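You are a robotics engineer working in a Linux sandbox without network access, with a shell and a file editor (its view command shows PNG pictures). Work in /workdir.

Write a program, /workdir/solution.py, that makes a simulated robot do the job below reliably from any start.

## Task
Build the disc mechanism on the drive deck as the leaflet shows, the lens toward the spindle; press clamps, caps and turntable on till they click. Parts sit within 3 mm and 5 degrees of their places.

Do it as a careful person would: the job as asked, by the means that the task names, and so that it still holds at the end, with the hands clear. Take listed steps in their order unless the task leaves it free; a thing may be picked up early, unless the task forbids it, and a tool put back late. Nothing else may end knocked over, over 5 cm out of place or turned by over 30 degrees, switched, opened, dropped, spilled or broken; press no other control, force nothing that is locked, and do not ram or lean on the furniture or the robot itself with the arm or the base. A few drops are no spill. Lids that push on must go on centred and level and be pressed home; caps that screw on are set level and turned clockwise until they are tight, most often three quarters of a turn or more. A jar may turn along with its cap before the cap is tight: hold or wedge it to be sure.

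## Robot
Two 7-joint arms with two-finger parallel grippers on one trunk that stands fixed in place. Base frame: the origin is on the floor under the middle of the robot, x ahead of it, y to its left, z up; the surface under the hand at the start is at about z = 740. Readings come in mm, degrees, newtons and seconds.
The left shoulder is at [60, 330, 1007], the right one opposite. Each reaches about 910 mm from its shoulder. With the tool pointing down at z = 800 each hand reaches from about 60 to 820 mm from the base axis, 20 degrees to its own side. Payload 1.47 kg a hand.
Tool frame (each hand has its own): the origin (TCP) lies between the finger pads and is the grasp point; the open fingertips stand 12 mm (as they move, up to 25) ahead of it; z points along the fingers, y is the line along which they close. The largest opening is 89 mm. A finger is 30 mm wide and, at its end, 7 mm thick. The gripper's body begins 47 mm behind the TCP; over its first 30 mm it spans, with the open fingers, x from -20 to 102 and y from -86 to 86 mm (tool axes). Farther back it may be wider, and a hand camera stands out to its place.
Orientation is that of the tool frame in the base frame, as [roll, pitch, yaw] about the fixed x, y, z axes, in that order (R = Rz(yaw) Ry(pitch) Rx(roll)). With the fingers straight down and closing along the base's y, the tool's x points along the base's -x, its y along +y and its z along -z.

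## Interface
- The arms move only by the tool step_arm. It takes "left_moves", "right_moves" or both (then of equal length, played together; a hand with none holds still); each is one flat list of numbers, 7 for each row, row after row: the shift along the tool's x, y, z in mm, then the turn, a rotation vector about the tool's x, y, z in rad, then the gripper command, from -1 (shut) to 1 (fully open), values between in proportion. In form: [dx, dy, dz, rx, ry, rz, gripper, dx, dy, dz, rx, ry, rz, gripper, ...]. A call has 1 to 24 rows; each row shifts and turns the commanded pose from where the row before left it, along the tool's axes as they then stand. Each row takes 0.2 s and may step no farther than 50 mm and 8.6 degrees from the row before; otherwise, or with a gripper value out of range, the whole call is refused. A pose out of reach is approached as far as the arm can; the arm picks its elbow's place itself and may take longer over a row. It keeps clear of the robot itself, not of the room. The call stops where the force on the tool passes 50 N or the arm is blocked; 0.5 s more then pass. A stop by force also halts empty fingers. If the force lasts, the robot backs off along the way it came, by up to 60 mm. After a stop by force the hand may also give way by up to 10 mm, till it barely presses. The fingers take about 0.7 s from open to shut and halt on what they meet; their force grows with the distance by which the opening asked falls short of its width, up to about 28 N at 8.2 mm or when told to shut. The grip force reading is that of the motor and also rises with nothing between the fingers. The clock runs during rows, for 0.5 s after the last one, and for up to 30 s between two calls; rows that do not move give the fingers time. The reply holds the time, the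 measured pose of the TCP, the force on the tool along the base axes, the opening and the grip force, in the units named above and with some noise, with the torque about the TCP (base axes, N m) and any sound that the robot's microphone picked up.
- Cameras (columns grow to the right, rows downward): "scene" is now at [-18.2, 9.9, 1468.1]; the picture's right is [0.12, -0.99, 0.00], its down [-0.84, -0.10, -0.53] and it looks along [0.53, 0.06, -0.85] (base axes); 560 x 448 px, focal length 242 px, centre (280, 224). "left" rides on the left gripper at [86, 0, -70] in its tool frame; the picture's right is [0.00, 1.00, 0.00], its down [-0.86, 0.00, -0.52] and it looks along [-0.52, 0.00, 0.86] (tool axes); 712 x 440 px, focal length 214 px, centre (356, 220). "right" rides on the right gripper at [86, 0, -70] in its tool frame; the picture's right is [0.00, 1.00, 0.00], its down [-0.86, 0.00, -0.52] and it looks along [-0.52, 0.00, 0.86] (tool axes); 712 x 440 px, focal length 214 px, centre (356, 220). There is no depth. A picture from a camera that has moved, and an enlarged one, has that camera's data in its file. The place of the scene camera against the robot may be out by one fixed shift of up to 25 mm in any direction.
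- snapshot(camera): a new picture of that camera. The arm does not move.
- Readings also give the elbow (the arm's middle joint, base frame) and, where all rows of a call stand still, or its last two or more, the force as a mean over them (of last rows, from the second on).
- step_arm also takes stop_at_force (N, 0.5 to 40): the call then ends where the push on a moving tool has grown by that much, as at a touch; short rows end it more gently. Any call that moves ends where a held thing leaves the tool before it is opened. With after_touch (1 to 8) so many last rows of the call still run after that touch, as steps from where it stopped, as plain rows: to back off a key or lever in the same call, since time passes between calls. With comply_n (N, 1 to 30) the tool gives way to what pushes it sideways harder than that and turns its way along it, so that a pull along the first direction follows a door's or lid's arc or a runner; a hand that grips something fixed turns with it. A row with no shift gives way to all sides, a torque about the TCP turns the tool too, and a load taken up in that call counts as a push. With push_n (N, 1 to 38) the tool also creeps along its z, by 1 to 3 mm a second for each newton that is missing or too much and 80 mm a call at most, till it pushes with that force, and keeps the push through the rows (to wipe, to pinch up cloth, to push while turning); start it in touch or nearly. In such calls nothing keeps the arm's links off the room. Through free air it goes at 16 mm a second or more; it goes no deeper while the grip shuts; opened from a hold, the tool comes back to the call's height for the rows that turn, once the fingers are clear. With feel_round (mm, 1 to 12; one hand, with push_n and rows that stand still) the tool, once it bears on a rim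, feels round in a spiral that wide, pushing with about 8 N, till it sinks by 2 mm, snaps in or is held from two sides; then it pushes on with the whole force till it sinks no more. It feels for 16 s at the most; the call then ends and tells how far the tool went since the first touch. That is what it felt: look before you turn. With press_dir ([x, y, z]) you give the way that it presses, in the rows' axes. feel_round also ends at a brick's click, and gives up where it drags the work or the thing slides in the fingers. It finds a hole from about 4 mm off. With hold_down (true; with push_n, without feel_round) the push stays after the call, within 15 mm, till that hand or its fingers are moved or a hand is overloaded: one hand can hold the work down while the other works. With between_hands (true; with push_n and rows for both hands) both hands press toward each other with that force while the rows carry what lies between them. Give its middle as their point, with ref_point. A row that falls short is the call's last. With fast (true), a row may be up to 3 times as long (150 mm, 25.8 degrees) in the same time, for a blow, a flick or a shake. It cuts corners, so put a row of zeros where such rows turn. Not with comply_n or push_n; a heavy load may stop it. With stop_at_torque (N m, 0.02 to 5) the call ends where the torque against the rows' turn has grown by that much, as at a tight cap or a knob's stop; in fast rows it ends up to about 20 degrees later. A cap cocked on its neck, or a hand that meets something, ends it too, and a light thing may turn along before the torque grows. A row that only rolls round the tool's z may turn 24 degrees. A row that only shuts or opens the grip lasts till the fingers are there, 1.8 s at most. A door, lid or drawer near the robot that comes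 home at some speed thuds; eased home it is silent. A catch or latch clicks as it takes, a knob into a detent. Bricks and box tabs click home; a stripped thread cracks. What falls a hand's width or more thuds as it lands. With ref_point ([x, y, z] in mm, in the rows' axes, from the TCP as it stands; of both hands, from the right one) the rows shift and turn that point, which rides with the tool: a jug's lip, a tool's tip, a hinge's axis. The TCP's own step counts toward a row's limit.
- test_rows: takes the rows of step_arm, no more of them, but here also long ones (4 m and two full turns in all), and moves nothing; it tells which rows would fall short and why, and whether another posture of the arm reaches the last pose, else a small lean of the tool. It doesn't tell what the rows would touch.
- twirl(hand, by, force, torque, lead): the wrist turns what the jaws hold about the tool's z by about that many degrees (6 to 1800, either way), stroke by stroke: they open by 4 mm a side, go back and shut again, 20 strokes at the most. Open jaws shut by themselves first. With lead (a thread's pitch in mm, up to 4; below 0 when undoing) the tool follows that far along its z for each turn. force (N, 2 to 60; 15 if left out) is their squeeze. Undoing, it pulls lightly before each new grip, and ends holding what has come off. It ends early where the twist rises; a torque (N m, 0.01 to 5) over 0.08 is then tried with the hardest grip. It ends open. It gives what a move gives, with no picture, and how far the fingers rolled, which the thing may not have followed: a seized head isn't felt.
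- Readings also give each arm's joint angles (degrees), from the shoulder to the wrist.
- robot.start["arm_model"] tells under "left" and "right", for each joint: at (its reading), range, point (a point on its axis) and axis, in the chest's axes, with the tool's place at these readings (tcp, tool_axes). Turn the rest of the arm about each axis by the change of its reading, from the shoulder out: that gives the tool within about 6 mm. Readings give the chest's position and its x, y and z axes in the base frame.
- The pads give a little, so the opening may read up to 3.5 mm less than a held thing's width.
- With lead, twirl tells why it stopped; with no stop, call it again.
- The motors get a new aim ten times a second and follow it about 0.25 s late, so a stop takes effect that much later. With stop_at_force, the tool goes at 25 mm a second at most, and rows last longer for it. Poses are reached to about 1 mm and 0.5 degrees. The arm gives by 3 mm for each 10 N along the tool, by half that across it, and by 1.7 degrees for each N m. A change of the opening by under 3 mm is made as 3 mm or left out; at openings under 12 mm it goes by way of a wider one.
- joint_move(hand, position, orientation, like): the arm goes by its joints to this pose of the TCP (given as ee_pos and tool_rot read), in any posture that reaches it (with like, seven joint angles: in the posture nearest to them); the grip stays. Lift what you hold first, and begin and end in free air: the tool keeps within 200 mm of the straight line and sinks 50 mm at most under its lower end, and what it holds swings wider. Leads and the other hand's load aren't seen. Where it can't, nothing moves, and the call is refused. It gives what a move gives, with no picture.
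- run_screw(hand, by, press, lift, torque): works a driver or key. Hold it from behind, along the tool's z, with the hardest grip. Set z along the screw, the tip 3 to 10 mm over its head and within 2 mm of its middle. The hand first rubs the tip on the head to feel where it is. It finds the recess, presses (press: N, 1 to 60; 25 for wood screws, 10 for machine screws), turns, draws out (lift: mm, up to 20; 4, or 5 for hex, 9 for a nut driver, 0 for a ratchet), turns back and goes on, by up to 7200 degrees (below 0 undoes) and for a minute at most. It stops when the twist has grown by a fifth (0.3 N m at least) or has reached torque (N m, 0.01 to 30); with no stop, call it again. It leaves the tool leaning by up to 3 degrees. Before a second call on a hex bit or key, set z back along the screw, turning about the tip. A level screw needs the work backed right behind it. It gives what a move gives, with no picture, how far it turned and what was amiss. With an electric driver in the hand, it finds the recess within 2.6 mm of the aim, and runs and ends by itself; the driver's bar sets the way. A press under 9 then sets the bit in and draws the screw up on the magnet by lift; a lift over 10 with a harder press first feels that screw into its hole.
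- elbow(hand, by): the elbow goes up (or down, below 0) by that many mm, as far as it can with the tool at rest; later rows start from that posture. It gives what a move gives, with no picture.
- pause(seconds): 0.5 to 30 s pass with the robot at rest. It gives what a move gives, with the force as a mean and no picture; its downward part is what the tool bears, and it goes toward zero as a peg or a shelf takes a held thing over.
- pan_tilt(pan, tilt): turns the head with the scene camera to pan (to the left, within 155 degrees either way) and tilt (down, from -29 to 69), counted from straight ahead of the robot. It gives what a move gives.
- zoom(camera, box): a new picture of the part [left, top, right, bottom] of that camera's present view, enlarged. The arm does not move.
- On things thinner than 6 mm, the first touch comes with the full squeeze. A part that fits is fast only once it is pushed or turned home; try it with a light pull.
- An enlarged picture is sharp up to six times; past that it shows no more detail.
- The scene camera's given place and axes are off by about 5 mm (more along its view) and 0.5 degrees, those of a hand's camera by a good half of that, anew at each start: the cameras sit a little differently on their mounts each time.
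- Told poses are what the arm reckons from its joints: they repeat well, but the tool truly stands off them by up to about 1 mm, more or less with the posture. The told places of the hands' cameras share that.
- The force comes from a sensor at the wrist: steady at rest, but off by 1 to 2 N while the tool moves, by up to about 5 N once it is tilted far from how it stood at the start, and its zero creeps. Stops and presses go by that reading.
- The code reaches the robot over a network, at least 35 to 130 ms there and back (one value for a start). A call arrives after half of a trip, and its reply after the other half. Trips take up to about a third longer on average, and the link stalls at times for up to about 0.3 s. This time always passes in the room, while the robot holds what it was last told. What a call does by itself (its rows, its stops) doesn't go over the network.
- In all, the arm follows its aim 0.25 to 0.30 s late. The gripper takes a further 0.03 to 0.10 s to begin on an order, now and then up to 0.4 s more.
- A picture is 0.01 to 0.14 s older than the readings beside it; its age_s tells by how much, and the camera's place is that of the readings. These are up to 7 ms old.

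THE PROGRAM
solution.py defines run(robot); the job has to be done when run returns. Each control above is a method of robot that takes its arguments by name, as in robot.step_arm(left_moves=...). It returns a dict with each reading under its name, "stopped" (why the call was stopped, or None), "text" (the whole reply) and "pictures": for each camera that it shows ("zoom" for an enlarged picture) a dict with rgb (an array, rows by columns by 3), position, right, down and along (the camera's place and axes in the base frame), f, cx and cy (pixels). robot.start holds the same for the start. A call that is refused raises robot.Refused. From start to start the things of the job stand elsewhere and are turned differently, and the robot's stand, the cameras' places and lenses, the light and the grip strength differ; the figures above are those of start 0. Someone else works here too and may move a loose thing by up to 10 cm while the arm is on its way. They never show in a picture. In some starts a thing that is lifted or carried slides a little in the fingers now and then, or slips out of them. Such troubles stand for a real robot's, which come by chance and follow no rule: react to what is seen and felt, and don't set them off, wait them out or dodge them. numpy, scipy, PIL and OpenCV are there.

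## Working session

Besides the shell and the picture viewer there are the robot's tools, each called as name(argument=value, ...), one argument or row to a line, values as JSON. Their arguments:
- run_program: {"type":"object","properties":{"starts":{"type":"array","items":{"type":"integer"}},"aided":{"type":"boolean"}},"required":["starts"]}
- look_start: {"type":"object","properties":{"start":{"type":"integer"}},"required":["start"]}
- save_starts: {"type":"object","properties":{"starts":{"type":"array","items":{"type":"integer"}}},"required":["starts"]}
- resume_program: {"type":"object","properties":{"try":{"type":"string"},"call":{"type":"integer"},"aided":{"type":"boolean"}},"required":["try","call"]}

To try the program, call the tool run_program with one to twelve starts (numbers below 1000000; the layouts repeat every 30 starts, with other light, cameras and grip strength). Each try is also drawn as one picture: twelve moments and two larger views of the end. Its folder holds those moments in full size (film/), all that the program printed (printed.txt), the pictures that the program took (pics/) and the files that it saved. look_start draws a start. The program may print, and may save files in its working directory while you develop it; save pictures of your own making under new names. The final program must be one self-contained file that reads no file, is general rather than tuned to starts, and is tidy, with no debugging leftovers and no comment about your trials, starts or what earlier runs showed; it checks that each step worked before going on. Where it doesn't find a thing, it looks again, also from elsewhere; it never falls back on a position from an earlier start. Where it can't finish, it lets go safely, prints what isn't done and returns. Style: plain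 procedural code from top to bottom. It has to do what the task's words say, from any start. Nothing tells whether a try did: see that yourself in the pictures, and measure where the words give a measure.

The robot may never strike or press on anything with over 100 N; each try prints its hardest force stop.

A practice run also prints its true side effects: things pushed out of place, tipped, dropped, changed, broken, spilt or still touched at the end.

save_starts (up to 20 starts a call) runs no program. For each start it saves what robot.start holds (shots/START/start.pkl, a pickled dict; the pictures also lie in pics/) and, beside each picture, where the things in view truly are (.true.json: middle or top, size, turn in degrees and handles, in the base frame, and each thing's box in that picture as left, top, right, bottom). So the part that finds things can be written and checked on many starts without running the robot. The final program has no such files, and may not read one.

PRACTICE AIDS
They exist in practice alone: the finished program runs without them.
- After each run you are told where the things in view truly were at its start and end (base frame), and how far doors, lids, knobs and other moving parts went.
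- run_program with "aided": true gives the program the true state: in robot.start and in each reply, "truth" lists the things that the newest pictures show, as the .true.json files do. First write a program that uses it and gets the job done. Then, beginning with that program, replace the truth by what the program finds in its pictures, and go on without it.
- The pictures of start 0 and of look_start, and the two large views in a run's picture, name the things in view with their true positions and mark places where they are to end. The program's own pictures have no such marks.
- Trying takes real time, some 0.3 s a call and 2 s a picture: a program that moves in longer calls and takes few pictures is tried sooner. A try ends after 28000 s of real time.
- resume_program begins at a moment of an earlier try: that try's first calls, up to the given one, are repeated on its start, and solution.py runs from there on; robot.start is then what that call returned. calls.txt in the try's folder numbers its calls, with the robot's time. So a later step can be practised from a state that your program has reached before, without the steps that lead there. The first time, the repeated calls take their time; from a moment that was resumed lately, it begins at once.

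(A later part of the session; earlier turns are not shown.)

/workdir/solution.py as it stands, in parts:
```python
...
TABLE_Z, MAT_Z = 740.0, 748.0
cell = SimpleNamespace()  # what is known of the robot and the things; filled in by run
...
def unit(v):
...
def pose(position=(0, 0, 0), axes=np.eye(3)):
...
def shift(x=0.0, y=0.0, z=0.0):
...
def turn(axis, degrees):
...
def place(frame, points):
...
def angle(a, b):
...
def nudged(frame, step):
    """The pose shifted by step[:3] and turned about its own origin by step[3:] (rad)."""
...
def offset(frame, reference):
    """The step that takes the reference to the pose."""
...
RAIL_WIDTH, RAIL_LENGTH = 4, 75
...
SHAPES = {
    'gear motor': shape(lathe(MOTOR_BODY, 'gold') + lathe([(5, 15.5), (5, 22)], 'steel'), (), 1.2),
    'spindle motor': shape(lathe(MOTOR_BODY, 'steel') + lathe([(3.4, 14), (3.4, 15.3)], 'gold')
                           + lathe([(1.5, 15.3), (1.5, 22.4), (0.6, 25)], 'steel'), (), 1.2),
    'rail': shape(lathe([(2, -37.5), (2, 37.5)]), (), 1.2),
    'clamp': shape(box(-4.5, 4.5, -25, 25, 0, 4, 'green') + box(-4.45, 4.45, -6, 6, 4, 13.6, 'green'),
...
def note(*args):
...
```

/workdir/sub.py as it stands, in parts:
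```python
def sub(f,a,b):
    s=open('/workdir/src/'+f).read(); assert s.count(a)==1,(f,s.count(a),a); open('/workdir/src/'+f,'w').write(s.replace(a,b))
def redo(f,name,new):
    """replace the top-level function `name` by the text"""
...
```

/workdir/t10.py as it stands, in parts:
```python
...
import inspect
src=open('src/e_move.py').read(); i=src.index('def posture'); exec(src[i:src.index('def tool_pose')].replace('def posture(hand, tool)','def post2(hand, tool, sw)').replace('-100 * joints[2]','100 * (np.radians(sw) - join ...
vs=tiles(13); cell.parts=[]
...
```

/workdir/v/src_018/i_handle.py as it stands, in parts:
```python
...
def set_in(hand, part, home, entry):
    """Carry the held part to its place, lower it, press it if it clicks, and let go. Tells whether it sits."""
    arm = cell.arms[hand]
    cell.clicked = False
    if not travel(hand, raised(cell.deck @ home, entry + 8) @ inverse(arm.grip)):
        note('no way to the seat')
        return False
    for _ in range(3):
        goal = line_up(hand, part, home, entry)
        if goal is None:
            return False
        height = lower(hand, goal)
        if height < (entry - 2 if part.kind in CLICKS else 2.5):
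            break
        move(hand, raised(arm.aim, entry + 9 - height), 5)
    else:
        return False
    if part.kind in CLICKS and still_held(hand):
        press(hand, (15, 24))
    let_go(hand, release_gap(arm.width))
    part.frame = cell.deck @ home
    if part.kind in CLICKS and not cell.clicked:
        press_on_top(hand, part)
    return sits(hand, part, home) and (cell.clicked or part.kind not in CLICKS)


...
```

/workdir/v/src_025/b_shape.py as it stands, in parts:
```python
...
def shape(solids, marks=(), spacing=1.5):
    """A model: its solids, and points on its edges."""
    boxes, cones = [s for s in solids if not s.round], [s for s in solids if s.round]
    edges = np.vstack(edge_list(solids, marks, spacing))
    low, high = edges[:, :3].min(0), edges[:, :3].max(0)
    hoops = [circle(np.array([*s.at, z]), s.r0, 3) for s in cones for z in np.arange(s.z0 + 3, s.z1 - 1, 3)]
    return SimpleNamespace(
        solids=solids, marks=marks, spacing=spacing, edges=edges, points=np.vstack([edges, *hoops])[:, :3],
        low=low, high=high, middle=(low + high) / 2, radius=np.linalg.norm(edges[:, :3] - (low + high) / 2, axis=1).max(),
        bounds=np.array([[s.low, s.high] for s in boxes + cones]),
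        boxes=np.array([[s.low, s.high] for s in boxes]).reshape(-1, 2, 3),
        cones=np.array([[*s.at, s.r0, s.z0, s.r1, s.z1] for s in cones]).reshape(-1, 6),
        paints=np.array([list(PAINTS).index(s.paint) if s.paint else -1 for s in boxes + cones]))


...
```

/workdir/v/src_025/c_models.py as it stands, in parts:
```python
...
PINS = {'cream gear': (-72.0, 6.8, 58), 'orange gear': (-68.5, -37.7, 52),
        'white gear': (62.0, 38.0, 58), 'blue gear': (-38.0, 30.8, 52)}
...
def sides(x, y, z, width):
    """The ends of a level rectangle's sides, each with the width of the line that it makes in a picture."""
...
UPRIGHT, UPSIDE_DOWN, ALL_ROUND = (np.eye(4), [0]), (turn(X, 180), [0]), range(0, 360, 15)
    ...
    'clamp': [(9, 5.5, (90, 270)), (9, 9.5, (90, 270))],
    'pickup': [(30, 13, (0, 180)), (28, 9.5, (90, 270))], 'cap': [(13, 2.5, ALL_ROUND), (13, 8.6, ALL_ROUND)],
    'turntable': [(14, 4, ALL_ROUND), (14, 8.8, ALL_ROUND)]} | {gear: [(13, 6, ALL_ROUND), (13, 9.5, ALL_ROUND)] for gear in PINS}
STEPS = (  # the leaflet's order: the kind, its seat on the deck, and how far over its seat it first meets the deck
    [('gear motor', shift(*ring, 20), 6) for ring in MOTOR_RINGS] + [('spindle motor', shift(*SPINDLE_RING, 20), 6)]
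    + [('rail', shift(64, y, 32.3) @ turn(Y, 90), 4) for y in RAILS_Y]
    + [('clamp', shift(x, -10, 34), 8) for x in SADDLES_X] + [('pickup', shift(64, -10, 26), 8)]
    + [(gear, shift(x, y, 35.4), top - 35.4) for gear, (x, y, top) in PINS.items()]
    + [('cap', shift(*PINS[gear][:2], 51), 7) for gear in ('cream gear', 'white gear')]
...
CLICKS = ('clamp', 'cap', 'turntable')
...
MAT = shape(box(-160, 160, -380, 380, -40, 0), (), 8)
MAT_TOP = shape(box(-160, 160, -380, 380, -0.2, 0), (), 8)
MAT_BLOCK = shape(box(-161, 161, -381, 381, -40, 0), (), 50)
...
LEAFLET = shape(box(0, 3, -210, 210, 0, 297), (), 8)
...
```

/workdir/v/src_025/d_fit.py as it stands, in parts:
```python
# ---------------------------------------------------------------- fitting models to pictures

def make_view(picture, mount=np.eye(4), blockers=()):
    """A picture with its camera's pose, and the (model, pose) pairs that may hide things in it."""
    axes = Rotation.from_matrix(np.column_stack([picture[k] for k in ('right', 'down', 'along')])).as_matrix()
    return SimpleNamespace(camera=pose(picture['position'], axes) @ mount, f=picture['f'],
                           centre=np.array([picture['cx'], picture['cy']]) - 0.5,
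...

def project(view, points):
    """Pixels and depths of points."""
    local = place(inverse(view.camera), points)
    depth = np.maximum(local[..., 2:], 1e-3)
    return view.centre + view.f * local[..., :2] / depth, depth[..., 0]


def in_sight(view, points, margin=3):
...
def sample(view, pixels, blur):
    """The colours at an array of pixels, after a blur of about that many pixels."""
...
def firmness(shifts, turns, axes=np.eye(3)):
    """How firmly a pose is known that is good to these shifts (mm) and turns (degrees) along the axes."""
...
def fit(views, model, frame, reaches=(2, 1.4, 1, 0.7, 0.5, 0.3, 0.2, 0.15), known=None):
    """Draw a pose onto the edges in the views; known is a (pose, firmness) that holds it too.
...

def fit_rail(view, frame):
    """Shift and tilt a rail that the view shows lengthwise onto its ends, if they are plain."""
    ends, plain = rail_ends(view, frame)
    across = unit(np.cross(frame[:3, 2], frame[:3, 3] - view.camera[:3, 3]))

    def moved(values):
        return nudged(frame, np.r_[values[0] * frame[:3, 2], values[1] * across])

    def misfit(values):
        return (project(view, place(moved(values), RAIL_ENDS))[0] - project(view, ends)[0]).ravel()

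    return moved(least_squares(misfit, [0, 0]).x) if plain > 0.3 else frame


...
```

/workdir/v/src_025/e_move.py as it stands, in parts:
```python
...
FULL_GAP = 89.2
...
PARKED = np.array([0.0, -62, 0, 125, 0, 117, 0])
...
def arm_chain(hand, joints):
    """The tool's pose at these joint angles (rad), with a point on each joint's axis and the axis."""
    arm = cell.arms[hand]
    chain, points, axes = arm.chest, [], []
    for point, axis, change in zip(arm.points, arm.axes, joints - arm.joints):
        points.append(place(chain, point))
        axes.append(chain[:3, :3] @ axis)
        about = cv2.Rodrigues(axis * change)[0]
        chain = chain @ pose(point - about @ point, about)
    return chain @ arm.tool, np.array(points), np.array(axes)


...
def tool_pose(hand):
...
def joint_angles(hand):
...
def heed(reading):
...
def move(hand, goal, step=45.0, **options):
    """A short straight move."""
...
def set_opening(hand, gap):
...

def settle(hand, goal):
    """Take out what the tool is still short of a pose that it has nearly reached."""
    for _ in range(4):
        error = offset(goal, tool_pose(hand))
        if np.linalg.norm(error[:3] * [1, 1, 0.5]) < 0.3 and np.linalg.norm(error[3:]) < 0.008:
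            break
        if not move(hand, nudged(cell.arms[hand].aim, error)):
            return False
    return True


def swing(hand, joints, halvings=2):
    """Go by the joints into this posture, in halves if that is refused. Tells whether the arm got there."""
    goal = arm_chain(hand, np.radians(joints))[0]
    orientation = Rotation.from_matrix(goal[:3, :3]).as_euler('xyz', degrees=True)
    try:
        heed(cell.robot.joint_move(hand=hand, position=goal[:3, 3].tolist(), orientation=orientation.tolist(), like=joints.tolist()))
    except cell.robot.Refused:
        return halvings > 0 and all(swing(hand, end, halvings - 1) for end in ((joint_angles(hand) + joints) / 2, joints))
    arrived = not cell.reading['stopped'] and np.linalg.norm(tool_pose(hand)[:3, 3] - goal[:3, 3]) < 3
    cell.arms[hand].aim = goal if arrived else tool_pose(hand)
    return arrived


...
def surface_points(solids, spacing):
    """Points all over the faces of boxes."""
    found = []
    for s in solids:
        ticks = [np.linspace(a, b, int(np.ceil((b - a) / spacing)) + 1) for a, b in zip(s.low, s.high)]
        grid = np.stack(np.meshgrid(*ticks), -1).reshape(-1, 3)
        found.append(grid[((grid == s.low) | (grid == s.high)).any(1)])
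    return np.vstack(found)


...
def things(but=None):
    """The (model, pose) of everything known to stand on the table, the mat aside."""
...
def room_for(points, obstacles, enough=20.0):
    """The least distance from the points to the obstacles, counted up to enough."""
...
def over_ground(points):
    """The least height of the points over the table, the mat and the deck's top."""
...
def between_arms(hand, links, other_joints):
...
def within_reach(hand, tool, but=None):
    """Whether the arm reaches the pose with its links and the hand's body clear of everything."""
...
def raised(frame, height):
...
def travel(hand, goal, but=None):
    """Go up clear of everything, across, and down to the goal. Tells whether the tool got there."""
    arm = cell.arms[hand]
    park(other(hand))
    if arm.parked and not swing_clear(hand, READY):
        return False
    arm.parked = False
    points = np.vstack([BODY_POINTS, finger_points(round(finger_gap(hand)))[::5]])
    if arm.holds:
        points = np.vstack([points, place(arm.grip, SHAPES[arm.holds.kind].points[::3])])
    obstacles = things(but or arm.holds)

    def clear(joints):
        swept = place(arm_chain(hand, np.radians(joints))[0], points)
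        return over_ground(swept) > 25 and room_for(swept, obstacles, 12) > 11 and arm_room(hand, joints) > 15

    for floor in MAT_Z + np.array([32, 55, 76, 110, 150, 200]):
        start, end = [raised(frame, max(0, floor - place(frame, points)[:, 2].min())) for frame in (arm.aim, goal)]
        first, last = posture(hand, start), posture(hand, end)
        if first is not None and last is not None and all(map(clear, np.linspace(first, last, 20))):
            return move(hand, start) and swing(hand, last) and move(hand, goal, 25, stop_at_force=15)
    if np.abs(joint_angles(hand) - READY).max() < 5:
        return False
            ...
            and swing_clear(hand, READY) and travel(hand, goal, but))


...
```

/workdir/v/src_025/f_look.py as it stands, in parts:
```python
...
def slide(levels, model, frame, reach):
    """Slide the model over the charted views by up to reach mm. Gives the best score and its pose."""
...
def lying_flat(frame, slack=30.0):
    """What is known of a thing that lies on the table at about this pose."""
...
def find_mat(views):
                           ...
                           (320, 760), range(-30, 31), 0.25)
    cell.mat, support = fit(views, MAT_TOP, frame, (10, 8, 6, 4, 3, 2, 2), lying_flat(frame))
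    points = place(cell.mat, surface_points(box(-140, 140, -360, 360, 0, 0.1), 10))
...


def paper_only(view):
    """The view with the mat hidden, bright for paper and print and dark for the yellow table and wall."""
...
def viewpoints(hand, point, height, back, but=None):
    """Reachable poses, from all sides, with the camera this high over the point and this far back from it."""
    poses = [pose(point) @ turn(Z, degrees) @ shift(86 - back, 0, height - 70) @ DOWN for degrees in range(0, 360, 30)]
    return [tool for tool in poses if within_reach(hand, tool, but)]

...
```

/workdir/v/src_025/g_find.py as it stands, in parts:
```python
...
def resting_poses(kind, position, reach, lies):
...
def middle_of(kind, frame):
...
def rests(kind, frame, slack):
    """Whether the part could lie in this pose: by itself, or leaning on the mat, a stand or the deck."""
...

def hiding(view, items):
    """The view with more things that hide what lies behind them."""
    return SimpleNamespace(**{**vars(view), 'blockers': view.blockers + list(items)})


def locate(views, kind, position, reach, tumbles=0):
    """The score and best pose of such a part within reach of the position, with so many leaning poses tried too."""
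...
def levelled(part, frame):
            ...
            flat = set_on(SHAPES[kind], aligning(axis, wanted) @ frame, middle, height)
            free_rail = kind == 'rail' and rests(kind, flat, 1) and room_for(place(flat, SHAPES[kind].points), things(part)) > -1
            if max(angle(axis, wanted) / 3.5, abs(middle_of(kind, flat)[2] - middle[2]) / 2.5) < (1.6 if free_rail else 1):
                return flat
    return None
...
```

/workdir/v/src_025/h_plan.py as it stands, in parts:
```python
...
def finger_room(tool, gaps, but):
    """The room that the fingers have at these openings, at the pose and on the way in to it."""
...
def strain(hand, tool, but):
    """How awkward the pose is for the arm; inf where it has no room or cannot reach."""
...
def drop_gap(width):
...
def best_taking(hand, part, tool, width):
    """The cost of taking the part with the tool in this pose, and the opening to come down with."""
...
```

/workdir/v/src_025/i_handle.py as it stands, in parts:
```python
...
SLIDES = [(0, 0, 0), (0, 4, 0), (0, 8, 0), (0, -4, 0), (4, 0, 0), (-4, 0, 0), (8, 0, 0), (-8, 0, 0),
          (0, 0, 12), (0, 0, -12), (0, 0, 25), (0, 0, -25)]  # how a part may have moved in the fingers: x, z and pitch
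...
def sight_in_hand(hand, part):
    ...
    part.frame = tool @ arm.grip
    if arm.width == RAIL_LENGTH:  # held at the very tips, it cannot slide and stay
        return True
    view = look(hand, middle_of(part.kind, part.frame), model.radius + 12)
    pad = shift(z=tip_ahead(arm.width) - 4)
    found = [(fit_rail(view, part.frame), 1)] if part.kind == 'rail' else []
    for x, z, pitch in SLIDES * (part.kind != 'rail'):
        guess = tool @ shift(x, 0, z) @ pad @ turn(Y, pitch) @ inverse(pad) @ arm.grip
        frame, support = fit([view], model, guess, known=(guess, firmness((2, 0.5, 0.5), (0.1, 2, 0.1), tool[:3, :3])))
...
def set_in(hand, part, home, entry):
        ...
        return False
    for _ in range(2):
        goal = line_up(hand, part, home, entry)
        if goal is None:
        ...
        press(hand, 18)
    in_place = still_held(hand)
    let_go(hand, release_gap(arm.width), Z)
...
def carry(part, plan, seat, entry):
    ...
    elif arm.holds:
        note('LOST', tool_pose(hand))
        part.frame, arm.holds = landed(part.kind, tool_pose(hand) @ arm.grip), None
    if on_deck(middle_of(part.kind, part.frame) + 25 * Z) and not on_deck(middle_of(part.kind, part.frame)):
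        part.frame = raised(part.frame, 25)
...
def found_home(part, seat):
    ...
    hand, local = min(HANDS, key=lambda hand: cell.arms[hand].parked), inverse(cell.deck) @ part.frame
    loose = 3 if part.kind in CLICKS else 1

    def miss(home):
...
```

```bash
cd /workdir && cat > /tmp/e1.py <<'EOF'
import sys; sys.path.insert(0,'/workdir')
from sub import *
redo('d_fit.py','fit_rail','')
sub('i_handle.py',"""    if arm.width == RAIL_LENGTH:  # held at the very tips, it cannot slide and stay
        return True
""","""    if part.kind == 'rail':  # too thin and shiny to measure between the pads; its grooves centre it
        return True
""")
sub('i_handle.py',"""    found = [(fit_rail(view, part.frame), 1)] if part.kind == 'rail' else []
    for x, z, pitch in SLIDES * (part.kind != 'rail'):
""","""    found = []
    for x, z, pitch in SLIDES:
""")
sub('g_find.py',"""            free_rail = kind == 'rail' and rests(kind, flat, 1) and room_for(place(flat, SHAPES[kind].points), things(part)) > -1
            if max(angle(axis, wanted) / 3.5, abs(middle_of(kind, flat)[2] - middle[2]) / 2.5) < (1.6 if free_rail else 1):
""","""            free = rests(kind, flat, 1) and room_for(place(flat, SHAPES[kind].points), things(part)) > -1
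            if max(angle(axis, wanted) / 3.5, abs(middle_of(kind, flat)[2] - middle[2]) / 2.5) < (1.6 if free else 1):
""")
redo('e_move.py','settle','''
def settle(hand, goal):
    """Take out what the tool is still short of a pose that it has nearly reached. Tells whether it is there."""
    for _ in range(4):
        error = offset(goal, tool_pose(hand))
        if np.linalg.norm(error[:3] * [1, 1, 0.5]) < 0.3 and np.linalg.norm(error[3:]) < 0.008:
            break
        move(hand, nudged(cell.arms[hand].aim, error))
        if cell.reading['stopped']:
            return False
    return np.linalg.norm(offset(goal, tool_pose(hand))[:3]) < 2
''')
sub('i_handle.py',"""    for _ in range(2):
        goal = line_up""","""    for _ in range(3):
        goal = line_up""")
sub('i_handle.py',"""        note('LOST', tool_pose(hand))
""","""        note('LOST', tool_pose(hand))
        print(f'The {part.kind} slipped out of the fingers; looking for it.')
""")
EOF
python3 /tmp/e1.py && python3 build.py final && python3 lint.py && awk 'length>120' solution.py | wc -l && awk 'length>120 {print FILENAME": "FNR": "$0}' src/[a-z]_*.py | grep -v "note(\|keep("
```

```text
undefined {}
unused ['run']
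longest 135 lines 1909
42
src/b_shape.py: 61:         low=low, high=high, middle=(low + high) / 2, radius=np.linalg.norm(edges[:, :3] - (low + high) / 2, axis=1).max(),
src/c_models.py: 80:     'gear motor': [(24, 7.5, ALL_ROUND), (24, 10, ALL_ROUND)], 'spindle motor': [(24, 7.5, ALL_ROUND), (24, 10, ALL_ROUND)],
src/c_models.py: 85:     'turntable': [(14, 4, ALL_ROUND), (14, 8.8, ALL_ROUND)]} | {gear: [(13, 6, ALL_ROUND), (13, 9.5, ALL_ROUND)] for gear in PINS}
src/c_models.py: 102: MAT_BORDERS = sides(160, 380, 0, 5) + sides(160, 380, -8, 5) + [((-203, -700, -8), (-203, 700, -8), 12)]  # and the table's
src/d_fit.py: 72:     quality = peak * contrast ** 2 / (contrast ** 2 + 0.07 ** 2) * np.exp(-0.5 * (distance / max(reach, 0.7 / scale)) ** 2)
src/d_fit.py: 138:     return plain > 0.3 and np.linalg.norm(off[:, :2], axis=1).max() < 1.7 and abs(off[:, 2].mean()) < 2 and np.ptp(off[:, 2]) < 1.4
src/e_move.py: 136:         heed(cell.robot.joint_move(hand=hand, position=goal[:3, 3].tolist(), orientation=orientation.tolist(), like=joints.tolist()))
src/e_move.py: 138:         return halvings > 0 and all(swing(hand, end, halvings - 1) for end in ((joint_angles(hand) + joints) / 2, joints))
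src/e_move.py: 235:     return (over_ground(links[:-5]) > 75 and room_for(links[:-5], obstacles, 75) > 70 and between_arms(hand, links, PARKED) > 40
src/f_look.py: 69:         outside = [np.maximum(low - tone, tone - high) / soft for tone, (low, high), soft in zip(tones, ranges, (0.03, 0.04, 0.1))]
src/f_look.py: 158:         colours = np.vstack([sample(v, project(v, points[in_sight(v, points)])[0][None], 1)[0] for v in views if v.hand == hand])
src/f_look.py: 167:     return SimpleNamespace(**{**vars(hiding(view, [(MAT_BLOCK, cell.mat)])), 'rgb': np.dstack([paper] * 3), 'blurred': {}})
src/f_look.py: 171:     cell.leaflet = fit([paper_only(view) for view in views], LEAFLET, frame, (10, 8, 6, 4, 3, 2, 2), lying_flat(frame, 5))[0]
src/g_find.py: 6:     return shift(*(position - place(turned, model.middle))[:2], height - place(turned, model.points)[:, 2].min()) @ turned
src/g_find.py: 20:     grounds = [(np.eye(4), height) for height, there in ((MAT_Z, beyond.max() < reach), (TABLE_Z, beyond.max() > -reach)) if there]
src/g_find.py: 45:     if middle[0] < -205 or points[:, 2].min() < TABLE_Z - slack or on_mat and (np.abs(middle[:2]) > MAT.high[:2] + slack).any():
src/g_find.py: 49:     return apart > -slack and (apart < slack or any(abs(frame[2, 2] - attitude[2, 2]) < 1e-3 for attitude, _ in attitudes))
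src/g_find.py: 67:     return max(views, key=lambda view: in_sight(view, square).mean() - 0.002 * np.linalg.norm(view.camera[:3, 3] - position))
src/g_find.py: 104:         slid = sorted((slide(levels, model, frame, reach) for frame in resting_poses(kind, position, reach, lies[kind])),
src/g_find.py: 203:         free = all(room_for(place(tool, fingers), things()) > 8 and within_reach(hand, tool) for tool in (*pair, middle))
src/g_find.py: 245:     stations = viewpoints(hand, np.r_[position[:2], MAT_Z], 290, 0) or viewpoints(hand, np.r_[position[:2], MAT_Z], 260, 100)
src/g_find.py: 280:     """Look for a part: round the place where it was, on the deck, and all over the table; at last a faint lead will do."""
src/h_plan.py: 49:         places = [(2 * widest[2], (widest[3] + widest[5]) / 2)] + [(hold[0], hold[1] + 5)] * int(hold[0] < 2 * widest[2])
src/h_plan.py: 54:     return [(side * across, width, height) for across, width, height in found for side in (-1, 1) if abs(across[2]) < 0.5]
src/h_plan.py: 131:             cell.seatings[key] = 6 / (room + 5 * (grip.width == RAIL_LENGTH)) + strain(hand, tool, part) if room > 0.4 else np.inf
src/h_plan.py: 151:     return sum(1.5 + 3 * (angle(tool[:3, 1], failed[:3, 1]) < 25) for failed_hand, failed in part.failed if failed_hand == hand)
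src/h_plan.py: 167:             taking, opening = best_taking(hand, part, tool, grip.width) if cost + seating + 2.5 < best.cost else (np.inf, None)
src/h_plan.py: 175:     """Poses of the tool, each with its strain, that set the part down on free places of the mat, near and roomy ones first."""
src/h_plan.py: 180:         if room[index] > SHAPES[part.kind].radius + 6 and all(np.linalg.norm(spots[index] - spot) > 35 for spot in tried):
src/h_plan.py: 183:             rated = [(strain(hand, tool, part), tool) for tool in tools if finger_room(tool, (width, drop_gap(width)), part)[0] > 4]
src/i_handle.py: 62:     frame, support = fit([view], model, part.frame, (1.4, 1, 0.7, 0.5, 0.3), (part.frame, firmness((1.5, 1.5, 0.05), 0.3)))
src/i_handle.py: 131:     """Look at the deck, closest round the point, and follow its drift. Gives the views and its pose in them, or None."""
src/i_handle.py: 186:     found = [fit(views, SHAPES[part.kind], guess, (1.4, 1, 0.7, 0.5, 0.3), (guess, firmness(0.5, 1))) for guess in guesses]
src/i_handle.py: 191:     higher = any(rival > support + 0.05 and np.linalg.norm(offset(pose_found, frame)[:3]) > 2 for pose_found, rival in found)
src/i_handle.py: 192:     return support > 0.35 and not higher and np.linalg.norm(error[:3]) < 2.3 and np.linalg.norm(error[3:]) < np.radians(3)
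src/i_handle.py: 201:         if strain(hand, tool, part) < np.inf and finger_room(tool, (0,), part)[0] > 1 and travel(hand, raised(tool, 10)):
src/i_handle.py: 262:     """The pose in which the part, as just seen, sits in the seat, after a press if it needs one; None if it does not."""
src/i_handle.py: 267:         turned = max(angle(local[:3, axis], home[:3, axis]) for axis in ((1, 2) if part.kind in ('clamp', 'pickup') else (2,)))
src/i_handle.py: 284:     loose = [neighbour for neighbour in cell.parts if neighbour is not part and neighbour.seat is None and neighbour.frame is not None]
src/z_run.py: 8:     cell.parts = [SimpleNamespace(kind=kind, frame=None, seat=None, lifted=False, faint=0, failed=[]) for kind, _, _ in STEPS]
src/z_run.py: 13:             chest=chest, joints=np.radians(model['at']), points=np.array(model['point']), axes=unit(np.array(model['axis'])),
src/z_run.py: 14:             tool=pose(model['tcp'], np.array(model['tool_axes']).T), aim=tool_pose(hand), opening=FULL_GAP, parked=False,
```

```bash
cd /workdir && cp -r src v/src_prewrap && cat > /tmp/e2.py <<'EOF'
import sys; sys.path.insert(0,'/workdir')
from sub import *
sub('b_shape.py',"""        low=low, high=high, middle=(low + high) / 2, radius=np.linalg.norm(edges[:, :3] - (low + high) / 2, axis=1).max(),
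""","""        low=low, high=high, middle=middle, radius=np.linalg.norm(edges[:, :3] - middle, axis=1).max(),
""")
sub('b_shape.py',"""    low, high = edges[:, :3].min(0), edges[:, :3].max(0)
""","""    low, high = edges[:, :3].min(0), edges[:, :3].max(0)
    middle = (low + high) / 2
""")
sub('c_models.py',"""    'gear motor': [(24, 7.5, ALL_ROUND), (24, 10, ALL_ROUND)], 'spindle motor': [(24, 7.5, ALL_ROUND), (24, 10, ALL_ROUND)],
""","""    'gear motor': [(24, 7.5, ALL_ROUND), (24, 10, ALL_ROUND)],
    'spindle motor': [(24, 7.5, ALL_ROUND), (24, 10, ALL_ROUND)],
""")
sub('c_models.py',"""    'pickup': [(30, 13, (0, 180)), (28, 9.5, (90, 270))], 'cap': [(13, 2.5, ALL_ROUND), (13, 8.6, ALL_ROUND)],
    'turntable': [(14, 4, ALL_ROUND), (14, 8.8, ALL_ROUND)]} | {gear: [(13, 6, ALL_ROUND), (13, 9.5, ALL_ROUND)] for gear in PINS}
""","""    'pickup': [(30, 13, (0, 180)), (28, 9.5, (90, 270))],
    'cap': [(13, 2.5, ALL_ROUND), (13, 8.6, ALL_ROUND)],
    'turntable': [(14, 4, ALL_ROUND), (14, 8.8, ALL_ROUND)],
} | {gear: [(13, 6, ALL_ROUND), (13, 9.5, ALL_ROUND)] for gear in PINS}
""")
sub('c_models.py',"""MAT_BORDERS = sides(160, 380, 0, 5) + sides(160, 380, -8, 5) + [((-203, -700, -8), (-203, 700, -8), 12)]  # and the table's
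""","""TABLE_EDGE = ((-203, -700, -8), (-203, 700, -8), 12)
MAT_BORDERS = sides(160, 380, 0, 5) + sides(160, 380, -8, 5) + [TABLE_EDGE]
""")
sub('d_fit.py',"""    quality = peak * contrast ** 2 / (contrast ** 2 + 0.07 ** 2) * np.exp(-0.5 * (distance / max(reach, 0.7 / scale)) ** 2)
""","""    nearness = np.exp(-0.5 * (distance / max(reach, 0.7 / scale)) ** 2)
    quality = peak * contrast ** 2 / (contrast ** 2 + 0.07 ** 2) * nearness
""")
sub('d_fit.py',"""    return plain > 0.3 and np.linalg.norm(off[:, :2], axis=1).max() < 1.7 and abs(off[:, 2].mean()) < 2 and np.ptp(off[:, 2]) < 1.4
""","""    aside, along = np.linalg.norm(off[:, :2], axis=1), off[:, 2]
    return plain > 0.3 and aside.max() < 1.7 and abs(along.mean()) < 2 and np.ptp(along) < 1.4
""")
sub('e_move.py',"""    orientation = Rotation.from_matrix(goal[:3, :3]).as_euler('xyz', degrees=True)
    try:
        heed(cell.robot.joint_move(hand=hand, position=goal[:3, 3].tolist(), orientation=orientation.tolist(), like=joints.tolist()))
    except cell.robot.Refused:
        return halvings > 0 and all(swing(hand, end, halvings - 1) for end in ((joint_angles(hand) + joints) / 2, joints))
""","""    position, orientation = goal[:3, 3].tolist(), Rotation.from_matrix(goal[:3, :3]).as_euler('xyz', True).tolist()
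    try:
        heed(cell.robot.joint_move(hand=hand, position=position, orientation=orientation, like=joints.tolist()))
    except cell.robot.Refused:
        halfway = (joint_angles(hand) + joints) / 2
        return halvings > 0 and swing(hand, halfway, halvings - 1) and swing(hand, joints, halvings - 1)
""")
sub('e_move.py',"""    return (over_ground(links[:-5]) > 75 and room_for(links[:-5], obstacles, 75) > 70 and between_arms(hand, links, PARKED) > 40
            and (np.linalg.norm(low[:, :2] - links[0, :2], axis=1) > 150).all())
""","""    clear_of_trunk = (np.linalg.norm(low[:, :2] - links[0, :2], axis=1) > 150).all()
    return (clear_of_trunk and over_ground(links[:-5]) > 75 and room_for(links[:-5], obstacles, 75) > 70
            and between_arms(hand, links, PARKED) > 40)
""")
sub('f_look.py',"""        outside = [np.maximum(low - tone, tone - high) / soft for tone, (low, high), soft in zip(tones, ranges, (0.03, 0.04, 0.1))]
""","""        outside = [np.maximum(low - tone, tone - high) / soft
                   for tone, (low, high), soft in zip(tones, ranges, (0.03, 0.04, 0.1))]
""")
sub('f_look.py',"""        colours = np.vstack([sample(v, project(v, points[in_sight(v, points)])[0][None], 1)[0] for v in views if v.hand == hand])
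""","""        colours = np.vstack([sample(view, project(view, points[in_sight(view, points)])[0][None], 1)[0]
                             for view in views if view.hand == hand])
""")
sub('f_look.py',"""    return SimpleNamespace(**{**vars(hiding(view, [(MAT_BLOCK, cell.mat)])), 'rgb': np.dstack([paper] * 3), 'blurred': {}})
""","""    result = hiding(view, [(MAT_BLOCK, cell.mat)])
    result.rgb, result.blurred = np.dstack([paper] * 3), {}
    return result
""")
sub('f_look.py',"""    cell.leaflet = fit([paper_only(view) for view in views], LEAFLET, frame, (10, 8, 6, 4, 3, 2, 2), lying_flat(frame, 5))[0]
""","""    cell.leaflet = fit([paper_only(view) for view in views], LEAFLET, frame, FROM_AFAR, lying_flat(frame, 5))[0]
""")
sub('f_look.py',"fit(views, MAT_TOP, frame, (10, 8, 6, 4, 3, 2, 2), lying_flat(frame))","fit(views, MAT_TOP, frame, FROM_AFAR, lying_flat(frame))")
sub('d_fit.py',"""# ---------------------------------------------------------------- fitting models to pictures

""","""# ---------------------------------------------------------------- fitting models to pictures

FROM_AFAR, FROM_NEAR = (10, 8, 6, 4, 3, 2, 2), (1.4, 1, 0.7, 0.5, 0.3)  # how far each round of a fit seeks its edges


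""")
redo('g_find.py','hiding','')
sub('d_fit.py',"def project(view, points):",'''def hiding(view, items):
    """The view with more things that hide what lies behind them."""
    return SimpleNamespace(**{**vars(view), 'blockers': view.blockers + list(items)})


def project(view, points):''')
sub('g_find.py',"""    return shift(*(position - place(turned, model.middle))[:2], height - place(turned, model.points)[:, 2].min()) @ turned
""","""    x, y, _ = position - place(turned, model.middle)
    return shift(x, y, height - place(turned, model.points)[:, 2].min()) @ turned
""")
sub('g_find.py',"""    grounds = [(np.eye(4), height) for height, there in ((MAT_Z, beyond.max() < reach), (TABLE_Z, beyond.max() > -reach)) if there]
""","""    heights = {MAT_Z: beyond.max() < reach, TABLE_Z: beyond.max() > -reach}
    grounds = [(np.eye(4), height) for height, there in heights.items() if there]
""")
sub('g_find.py',"""    if middle[0] < -205 or points[:, 2].min() < TABLE_Z - slack or on_mat and (np.abs(middle[:2]) > MAT.high[:2] + slack).any():
""","""    past_edge = middle[0] < -205 or on_mat and (np.abs(middle[:2]) > MAT.high[:2] + slack).any()
    if past_edge or points[:, 2].min() < TABLE_Z - slack:
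""")
sub('g_find.py',"""    return apart > -slack and (apart < slack or any(abs(frame[2, 2] - attitude[2, 2]) < 1e-3 for attitude, _ in attitudes))
""","""    by_itself = any(abs(frame[2, 2] - attitude[2, 2]) < 1e-3 for attitude, _ in attitudes)
    return apart > -slack and (apart < slack or by_itself)
""")
sub('g_find.py',"""    return max(views, key=lambda view: in_sight(view, square).mean() - 0.002 * np.linalg.norm(view.camera[:3, 3] - position))
""","""    worth = [in_sight(view, square).mean() - 0.002 * np.linalg.norm(view.camera[:3, 3] - position) for view in views]
    return views[np.argmax(worth)]
""")
sub('g_find.py',"""        slid = sorted((slide(levels, model, frame, reach) for frame in resting_poses(kind, position, reach, lies[kind])),
                      key=lambda entry: -entry[0])
""","""        slid = [slide(levels, model, frame, reach) for frame in resting_poses(kind, position, reach, lies[kind])]
        slid.sort(key=lambda entry: -entry[0])
""")
sub('g_find.py',"""        free = all(room_for(place(tool, fingers), things()) > 8 and within_reach(hand, tool) for tool in (*pair, middle))
""","""        free = all(room_for(place(tool, fingers), things()) > 8 and within_reach(hand, tool)
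                   for tool in (*pair, middle))
""")
sub('g_find.py',"""    arm = cell.arms[hand]
    set_opening(hand, FULL_GAP)
    stations = viewpoints(hand, np.r_[position[:2], MAT_Z], 290, 0) or viewpoints(hand, np.r_[position[:2], MAT_Z], 260, 100)
""","""    arm, ground = cell.arms[hand], np.r_[position[:2], MAT_Z]
    set_opening(hand, FULL_GAP)
    stations = viewpoints(hand, ground, 290, 0) or viewpoints(hand, ground, 260, 100)
""")
sub('g_find.py','''"""Look for a part: round the place where it was, on the deck, and all over the table; at last a faint lead will do."""''',
 '''"""Look for a part round where it was, on the deck, and all over the table; at last a faint lead will do."""''')
sub('h_plan.py',"""        places = [(2 * widest[2], (widest[3] + widest[5]) / 2)] + [(hold[0], hold[1] + 5)] * int(hold[0] < 2 * widest[2])
""","""        places = [(2 * widest[2], (widest[3] + widest[5]) / 2)]
        if hold[0] < 2 * widest[2]:
            places.append((hold[0], hold[1] + 5))
""")
sub('h_plan.py',"""    return [(side * across, width, height) for across, width, height in found for side in (-1, 1) if abs(across[2]) < 0.5]
""","""    return [(side * across, width, height)
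            for across, width, height in found for side in (-1, 1) if abs(across[2]) < 0.5]
""")
sub('h_plan.py',"""            cell.seatings[key] = 6 / (room + 5 * (grip.width == RAIL_LENGTH)) + strain(hand, tool, part) if room > 0.4 else np.inf
""","""            ease = room + 5 * (grip.width == RAIL_LENGTH)
            cell.seatings[key] = 6 / ease + strain(hand, tool, part) if room > 0.4 else np.inf
""")
sub('h_plan.py',"""    return sum(1.5 + 3 * (angle(tool[:3, 1], failed[:3, 1]) < 25) for failed_hand, failed in part.failed if failed_hand == hand)
""","""    return sum(1.5 + 3 * (angle(tool[:3, 1], failed[:3, 1]) < 25) for by, failed in part.failed if by == hand)
""")
sub('h_plan.py',"""            taking, opening = best_taking(hand, part, tool, grip.width) if cost + seating + 2.5 < best.cost else (np.inf, None)
""","""            if cost + seating + 2.5 >= best.cost:
                continue
            taking, opening = best_taking(hand, part, tool, grip.width)
""")
sub('h_plan.py','''"""Poses of the tool, each with its strain, that set the part down on free places of the mat, near and roomy ones first."""''',
 '''"""Tool poses, with their strain, that set the part down on free places of the mat, near and roomy ones first."""''')
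sub('h_plan.py',"""        if room[index] > SHAPES[part.kind].radius + 6 and all(np.linalg.norm(spots[index] - spot) > 35 for spot in tried):
            tried.append(spots[index])
            tools = [pose(spots[index]) @ turn(Z, degrees) @ over_spot for degrees in ALL_ROUND]
            rated = [(strain(hand, tool, part), tool) for tool in tools if finger_room(tool, (width, drop_gap(width)), part)[0] > 4]
""","""        spot = spots[index]
        if room[index] > SHAPES[part.kind].radius + 6 and all(np.linalg.norm(spot - before) > 35 for before in tried):
            tried.append(spot)
            tools = [pose(spot) @ turn(Z, degrees) @ over_spot for degrees in ALL_ROUND]
            rated = [(strain(hand, tool, part), tool) for tool in tools
                     if finger_room(tool, (width, drop_gap(width)), part)[0] > 4]
""")
sub('i_handle.py',"fit([view], model, part.frame, (1.4, 1, 0.7, 0.5, 0.3), (part.frame","fit([view], model, part.frame, FROM_NEAR, (part.frame")
sub('i_handle.py','''"""Look at the deck, closest round the point, and follow its drift. Gives the views and its pose in them, or None."""''',
 '''"""Look at the deck, closest round the point, and follow its drift. Gives the views and its pose there, or None."""''')
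sub('i_handle.py',"guess, (1.4, 1, 0.7, 0.5, 0.3), (guess, firmness(0.5, 1))","guess, FROM_NEAR, (guess, firmness(0.5, 1))")
sub('i_handle.py',"""    higher = any(rival > support + 0.05 and np.linalg.norm(offset(pose_found, frame)[:3]) > 2 for pose_found, rival in found)
    return support > 0.35 and not higher and np.linalg.norm(error[:3]) < 2.3 and np.linalg.norm(error[3:]) < np.radians(3)
""","""    higher = any(share > support + 0.05 and np.linalg.norm(offset(rival, frame)[:3]) > 2 for rival, share in found)
    true = np.linalg.norm(error[:3]) < 2.3 and np.linalg.norm(error[3:]) < np.radians(3)
    return support > 0.35 and true and not higher
""".replace('true','in_place'))
sub('i_handle.py',"""        if strain(hand, tool, part) < np.inf and finger_room(tool, (0,), part)[0] > 1 and travel(hand, raised(tool, 10)):
""","""        free = strain(hand, tool, part) < np.inf and finger_room(tool, (0,), part)[0] > 1
        if free and travel(hand, raised(tool, 10)):
""")
sub('i_handle.py','''"""The pose in which the part, as just seen, sits in the seat, after a press if it needs one; None if it does not."""''',
 '''"""The pose in which the part, as just seen, sits in the seat, after a press if it needs one; else None."""''')
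sub('i_handle.py',"""    loose = 3 if part.kind in CLICKS else 1
""","""    loose, axes = 3 if part.kind in CLICKS else 1, (1, 2) if part.kind in ('clamp', 'pickup') else (2,)
""")
sub('i_handle.py',"for axis in ((1, 2) if part.kind in ('clamp', 'pickup') else (2,)))","for axis in axes)")
sub('i_handle.py',"""    loose = [neighbour for neighbour in cell.parts if neighbour is not part and neighbour.seat is None and neighbour.frame is not None]
""","""    loose = [each for each in cell.parts if each is not part and each.seat is None and each.frame is not None]
""")
sub('z_run.py',"""    cell.parts = [SimpleNamespace(kind=kind, frame=None, seat=None, lifted=False, faint=0, failed=[]) for kind, _, _ in STEPS]
""","""    cell.parts = [SimpleNamespace(kind=kind, frame=None, seat=None, lifted=False, faint=0, failed=[])
                  for kind, _, _ in STEPS]
""")
sub('z_run.py',"""            chest=chest, joints=np.radians(model['at']), points=np.array(model['point']), axes=unit(np.array(model['axis'])),
            tool=pose(model['tcp'], np.array(model['tool_axes']).T), aim=tool_pose(hand), opening=FULL_GAP, parked=False,
            mount=np.eye(4), sightings=[], white=np.ones(3), holds=None, grip=None, width=0, taken_at=None)
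""","""            chest=chest, joints=np.radians(model['at']), points=np.array(model['point']),
            axes=unit(np.array(model['axis'])), tool=pose(model['tcp'], np.array(model['tool_axes']).T),
            aim=tool_pose(hand), opening=FULL_GAP, parked=False, holds=None, grip=None, width=0, taken_at=None,
            mount=np.eye(4), sightings=[], white=np.ones(3))
""")
EOF
python3 /tmp/e2.py && python3 build.py final && python3 lint.py && awk 'length>120 {print FNR": "$0}' solution.py; python3 -m pyflakes solution.py 2>&1 | head
cat > unused.py <<'EOF'
"""unused locals and parameters in solution.py"""
import ast
t=ast.parse(open('/workdir/solution.py').read())
for f in t.body:
    if isinstance(f,ast.FunctionDef):
        st={n.id for n in ast.walk(f) if isinstance(n,ast.Name) and isinstance(n.ctx,ast.Store)}|{n.arg for n in ast.walk(f) if isinstance(n,ast.arg)}
        ld={n.id for n in ast.walk(f) if isinstance(n,ast.Name) and isinstance(n.ctx,ast.Load)}
        if st-ld-{'_'}: print(f.name,st-ld-{'_'})
attrs_l={n.attr for n in ast.walk(t) if isinstance(n,ast.Attribute) and isinstance(n.ctx,ast.Load)}
attrs_s={n.attr for n in ast.walk(t) if isinstance(n,ast.Attribute) and isinstance(n.ctx,ast.Store)}|{k.arg for n in ast.walk(t) if isinstance(n,ast.Call) and getattr(n.func,'id','')=='SimpleNamespace' for k in n.keywords}
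print('attrs never read',attrs_s-attrs_l)
EOF
python3 unused.py; grep -n "set_on(" solution.py; grep -n "viewpoints(\|travel(.*,.*,.*)" solution.py
```

```text
undefined {}
unused ['run']
longest 120 lines 1943
python3.13: No module named pyflakes
attrs never read {None, 'marks'}
1033:def set_on(model, frame, position, height):
1061:    return [set_on(SHAPES[kind], slope @ turn(Z, degrees) @ attitude, position, height)
1216:            flat = set_on(SHAPES[kind], aligning(axis, wanted) @ frame, middle, height)
1536:    return set_on(SHAPES[kind], unrolled(kind, resting), middle_of(kind, frame), MAT_Z)
737:def travel(hand, goal, but=None):
762:            and swing_clear(hand, READY) and travel(hand, goal, but))
970:def viewpoints(hand, point, height, back, but=None):
1011:    stations = viewpoints(hand, middle, 190, 60)
1271:    stations = viewpoints(hand, ground, 290, 0) or viewpoints(hand, ground, 260, 100)
1272:    if not stations or not travel(hand, min(stations, key=lambda tool: angle(tool[:3, 0], arm.aim[:3, 0]))):
1626:        if travel(hand, raised(tool, 15)):
1723:        if free and travel(hand, raised(tool, 10)):
1735:    if not travel(hand, raised(cell.deck @ release_pose(home, arm.width), entry + 10) @ inverse(arm.grip)):
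1918:        for tool in viewpoints(hand, part.frame[:3, 3], 160, 40)[::3]:
1919:            if travel(hand, tool) and sits(hand, part, part.seat):
```

```bash
cd /workdir && cat > /tmp/e3.py <<'EOF'
import sys; sys.path.insert(0,'/workdir')
from sub import *
sub('e_move.py',"def travel(hand, goal, but=None):","def travel(hand, goal):")
sub('e_move.py',"things(but or arm.holds)","things(arm.holds)")
sub('e_move.py',"travel(hand, goal, but))","travel(hand, goal))")
sub('f_look.py',"def viewpoints(hand, point, height, back, but=None):","def viewpoints(hand, point, height, back):")
sub('f_look.py',"if within_reach(hand, tool, but)]","if within_reach(hand, tool)]")
sub('b_shape.py',"solids=solids, marks=marks, spacing","solids=solids, spacing")
sub('e_move.py',"""    position, orientation = goal[:3, 3].tolist(), Rotation.from_matrix(goal[:3, :3]).as_euler('xyz', True).tolist()
    try:
        heed(cell.robot.joint_move(hand=hand, position=position, orientation=orientation, like=joints.tolist()))
""","""    angles = Rotation.from_matrix(goal[:3, :3]).as_euler('xyz', degrees=True).tolist()
    try:
        heed(cell.robot.joint_move(hand=hand, position=goal[:3, 3].tolist(), orientation=angles, like=joints.tolist()))
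""")
EOF
python3 /tmp/e3.py && python3 build.py final && python3 lint.py && python3 unused.py && python3 build.py dev && cp -r src v/src_026 && export OMP_NUM_THREADS=1 OPENBLAS_NUM_THREADS=1 && (timeout 500 python3 t5.py 25:49 2>&1 | tail -5 & timeout 500 python3 t4.py 25:49 2>&1 | tail -18; wait)
```

```text
undefined {}
unused ['run']
longest 120 lines 1943
attrs never read {None}
49 38 s spin 4.7|; rail 5.7 5.3(d4)|1.7; pick 7.6|1.3; whit 7.1|2.9
49 [] 22s rail r10/w75; rail r13/w4; clam r30(c12 w50 6s) r24(c6 w50 1s) r5; clam r24(c6 w50 1s) r5
```

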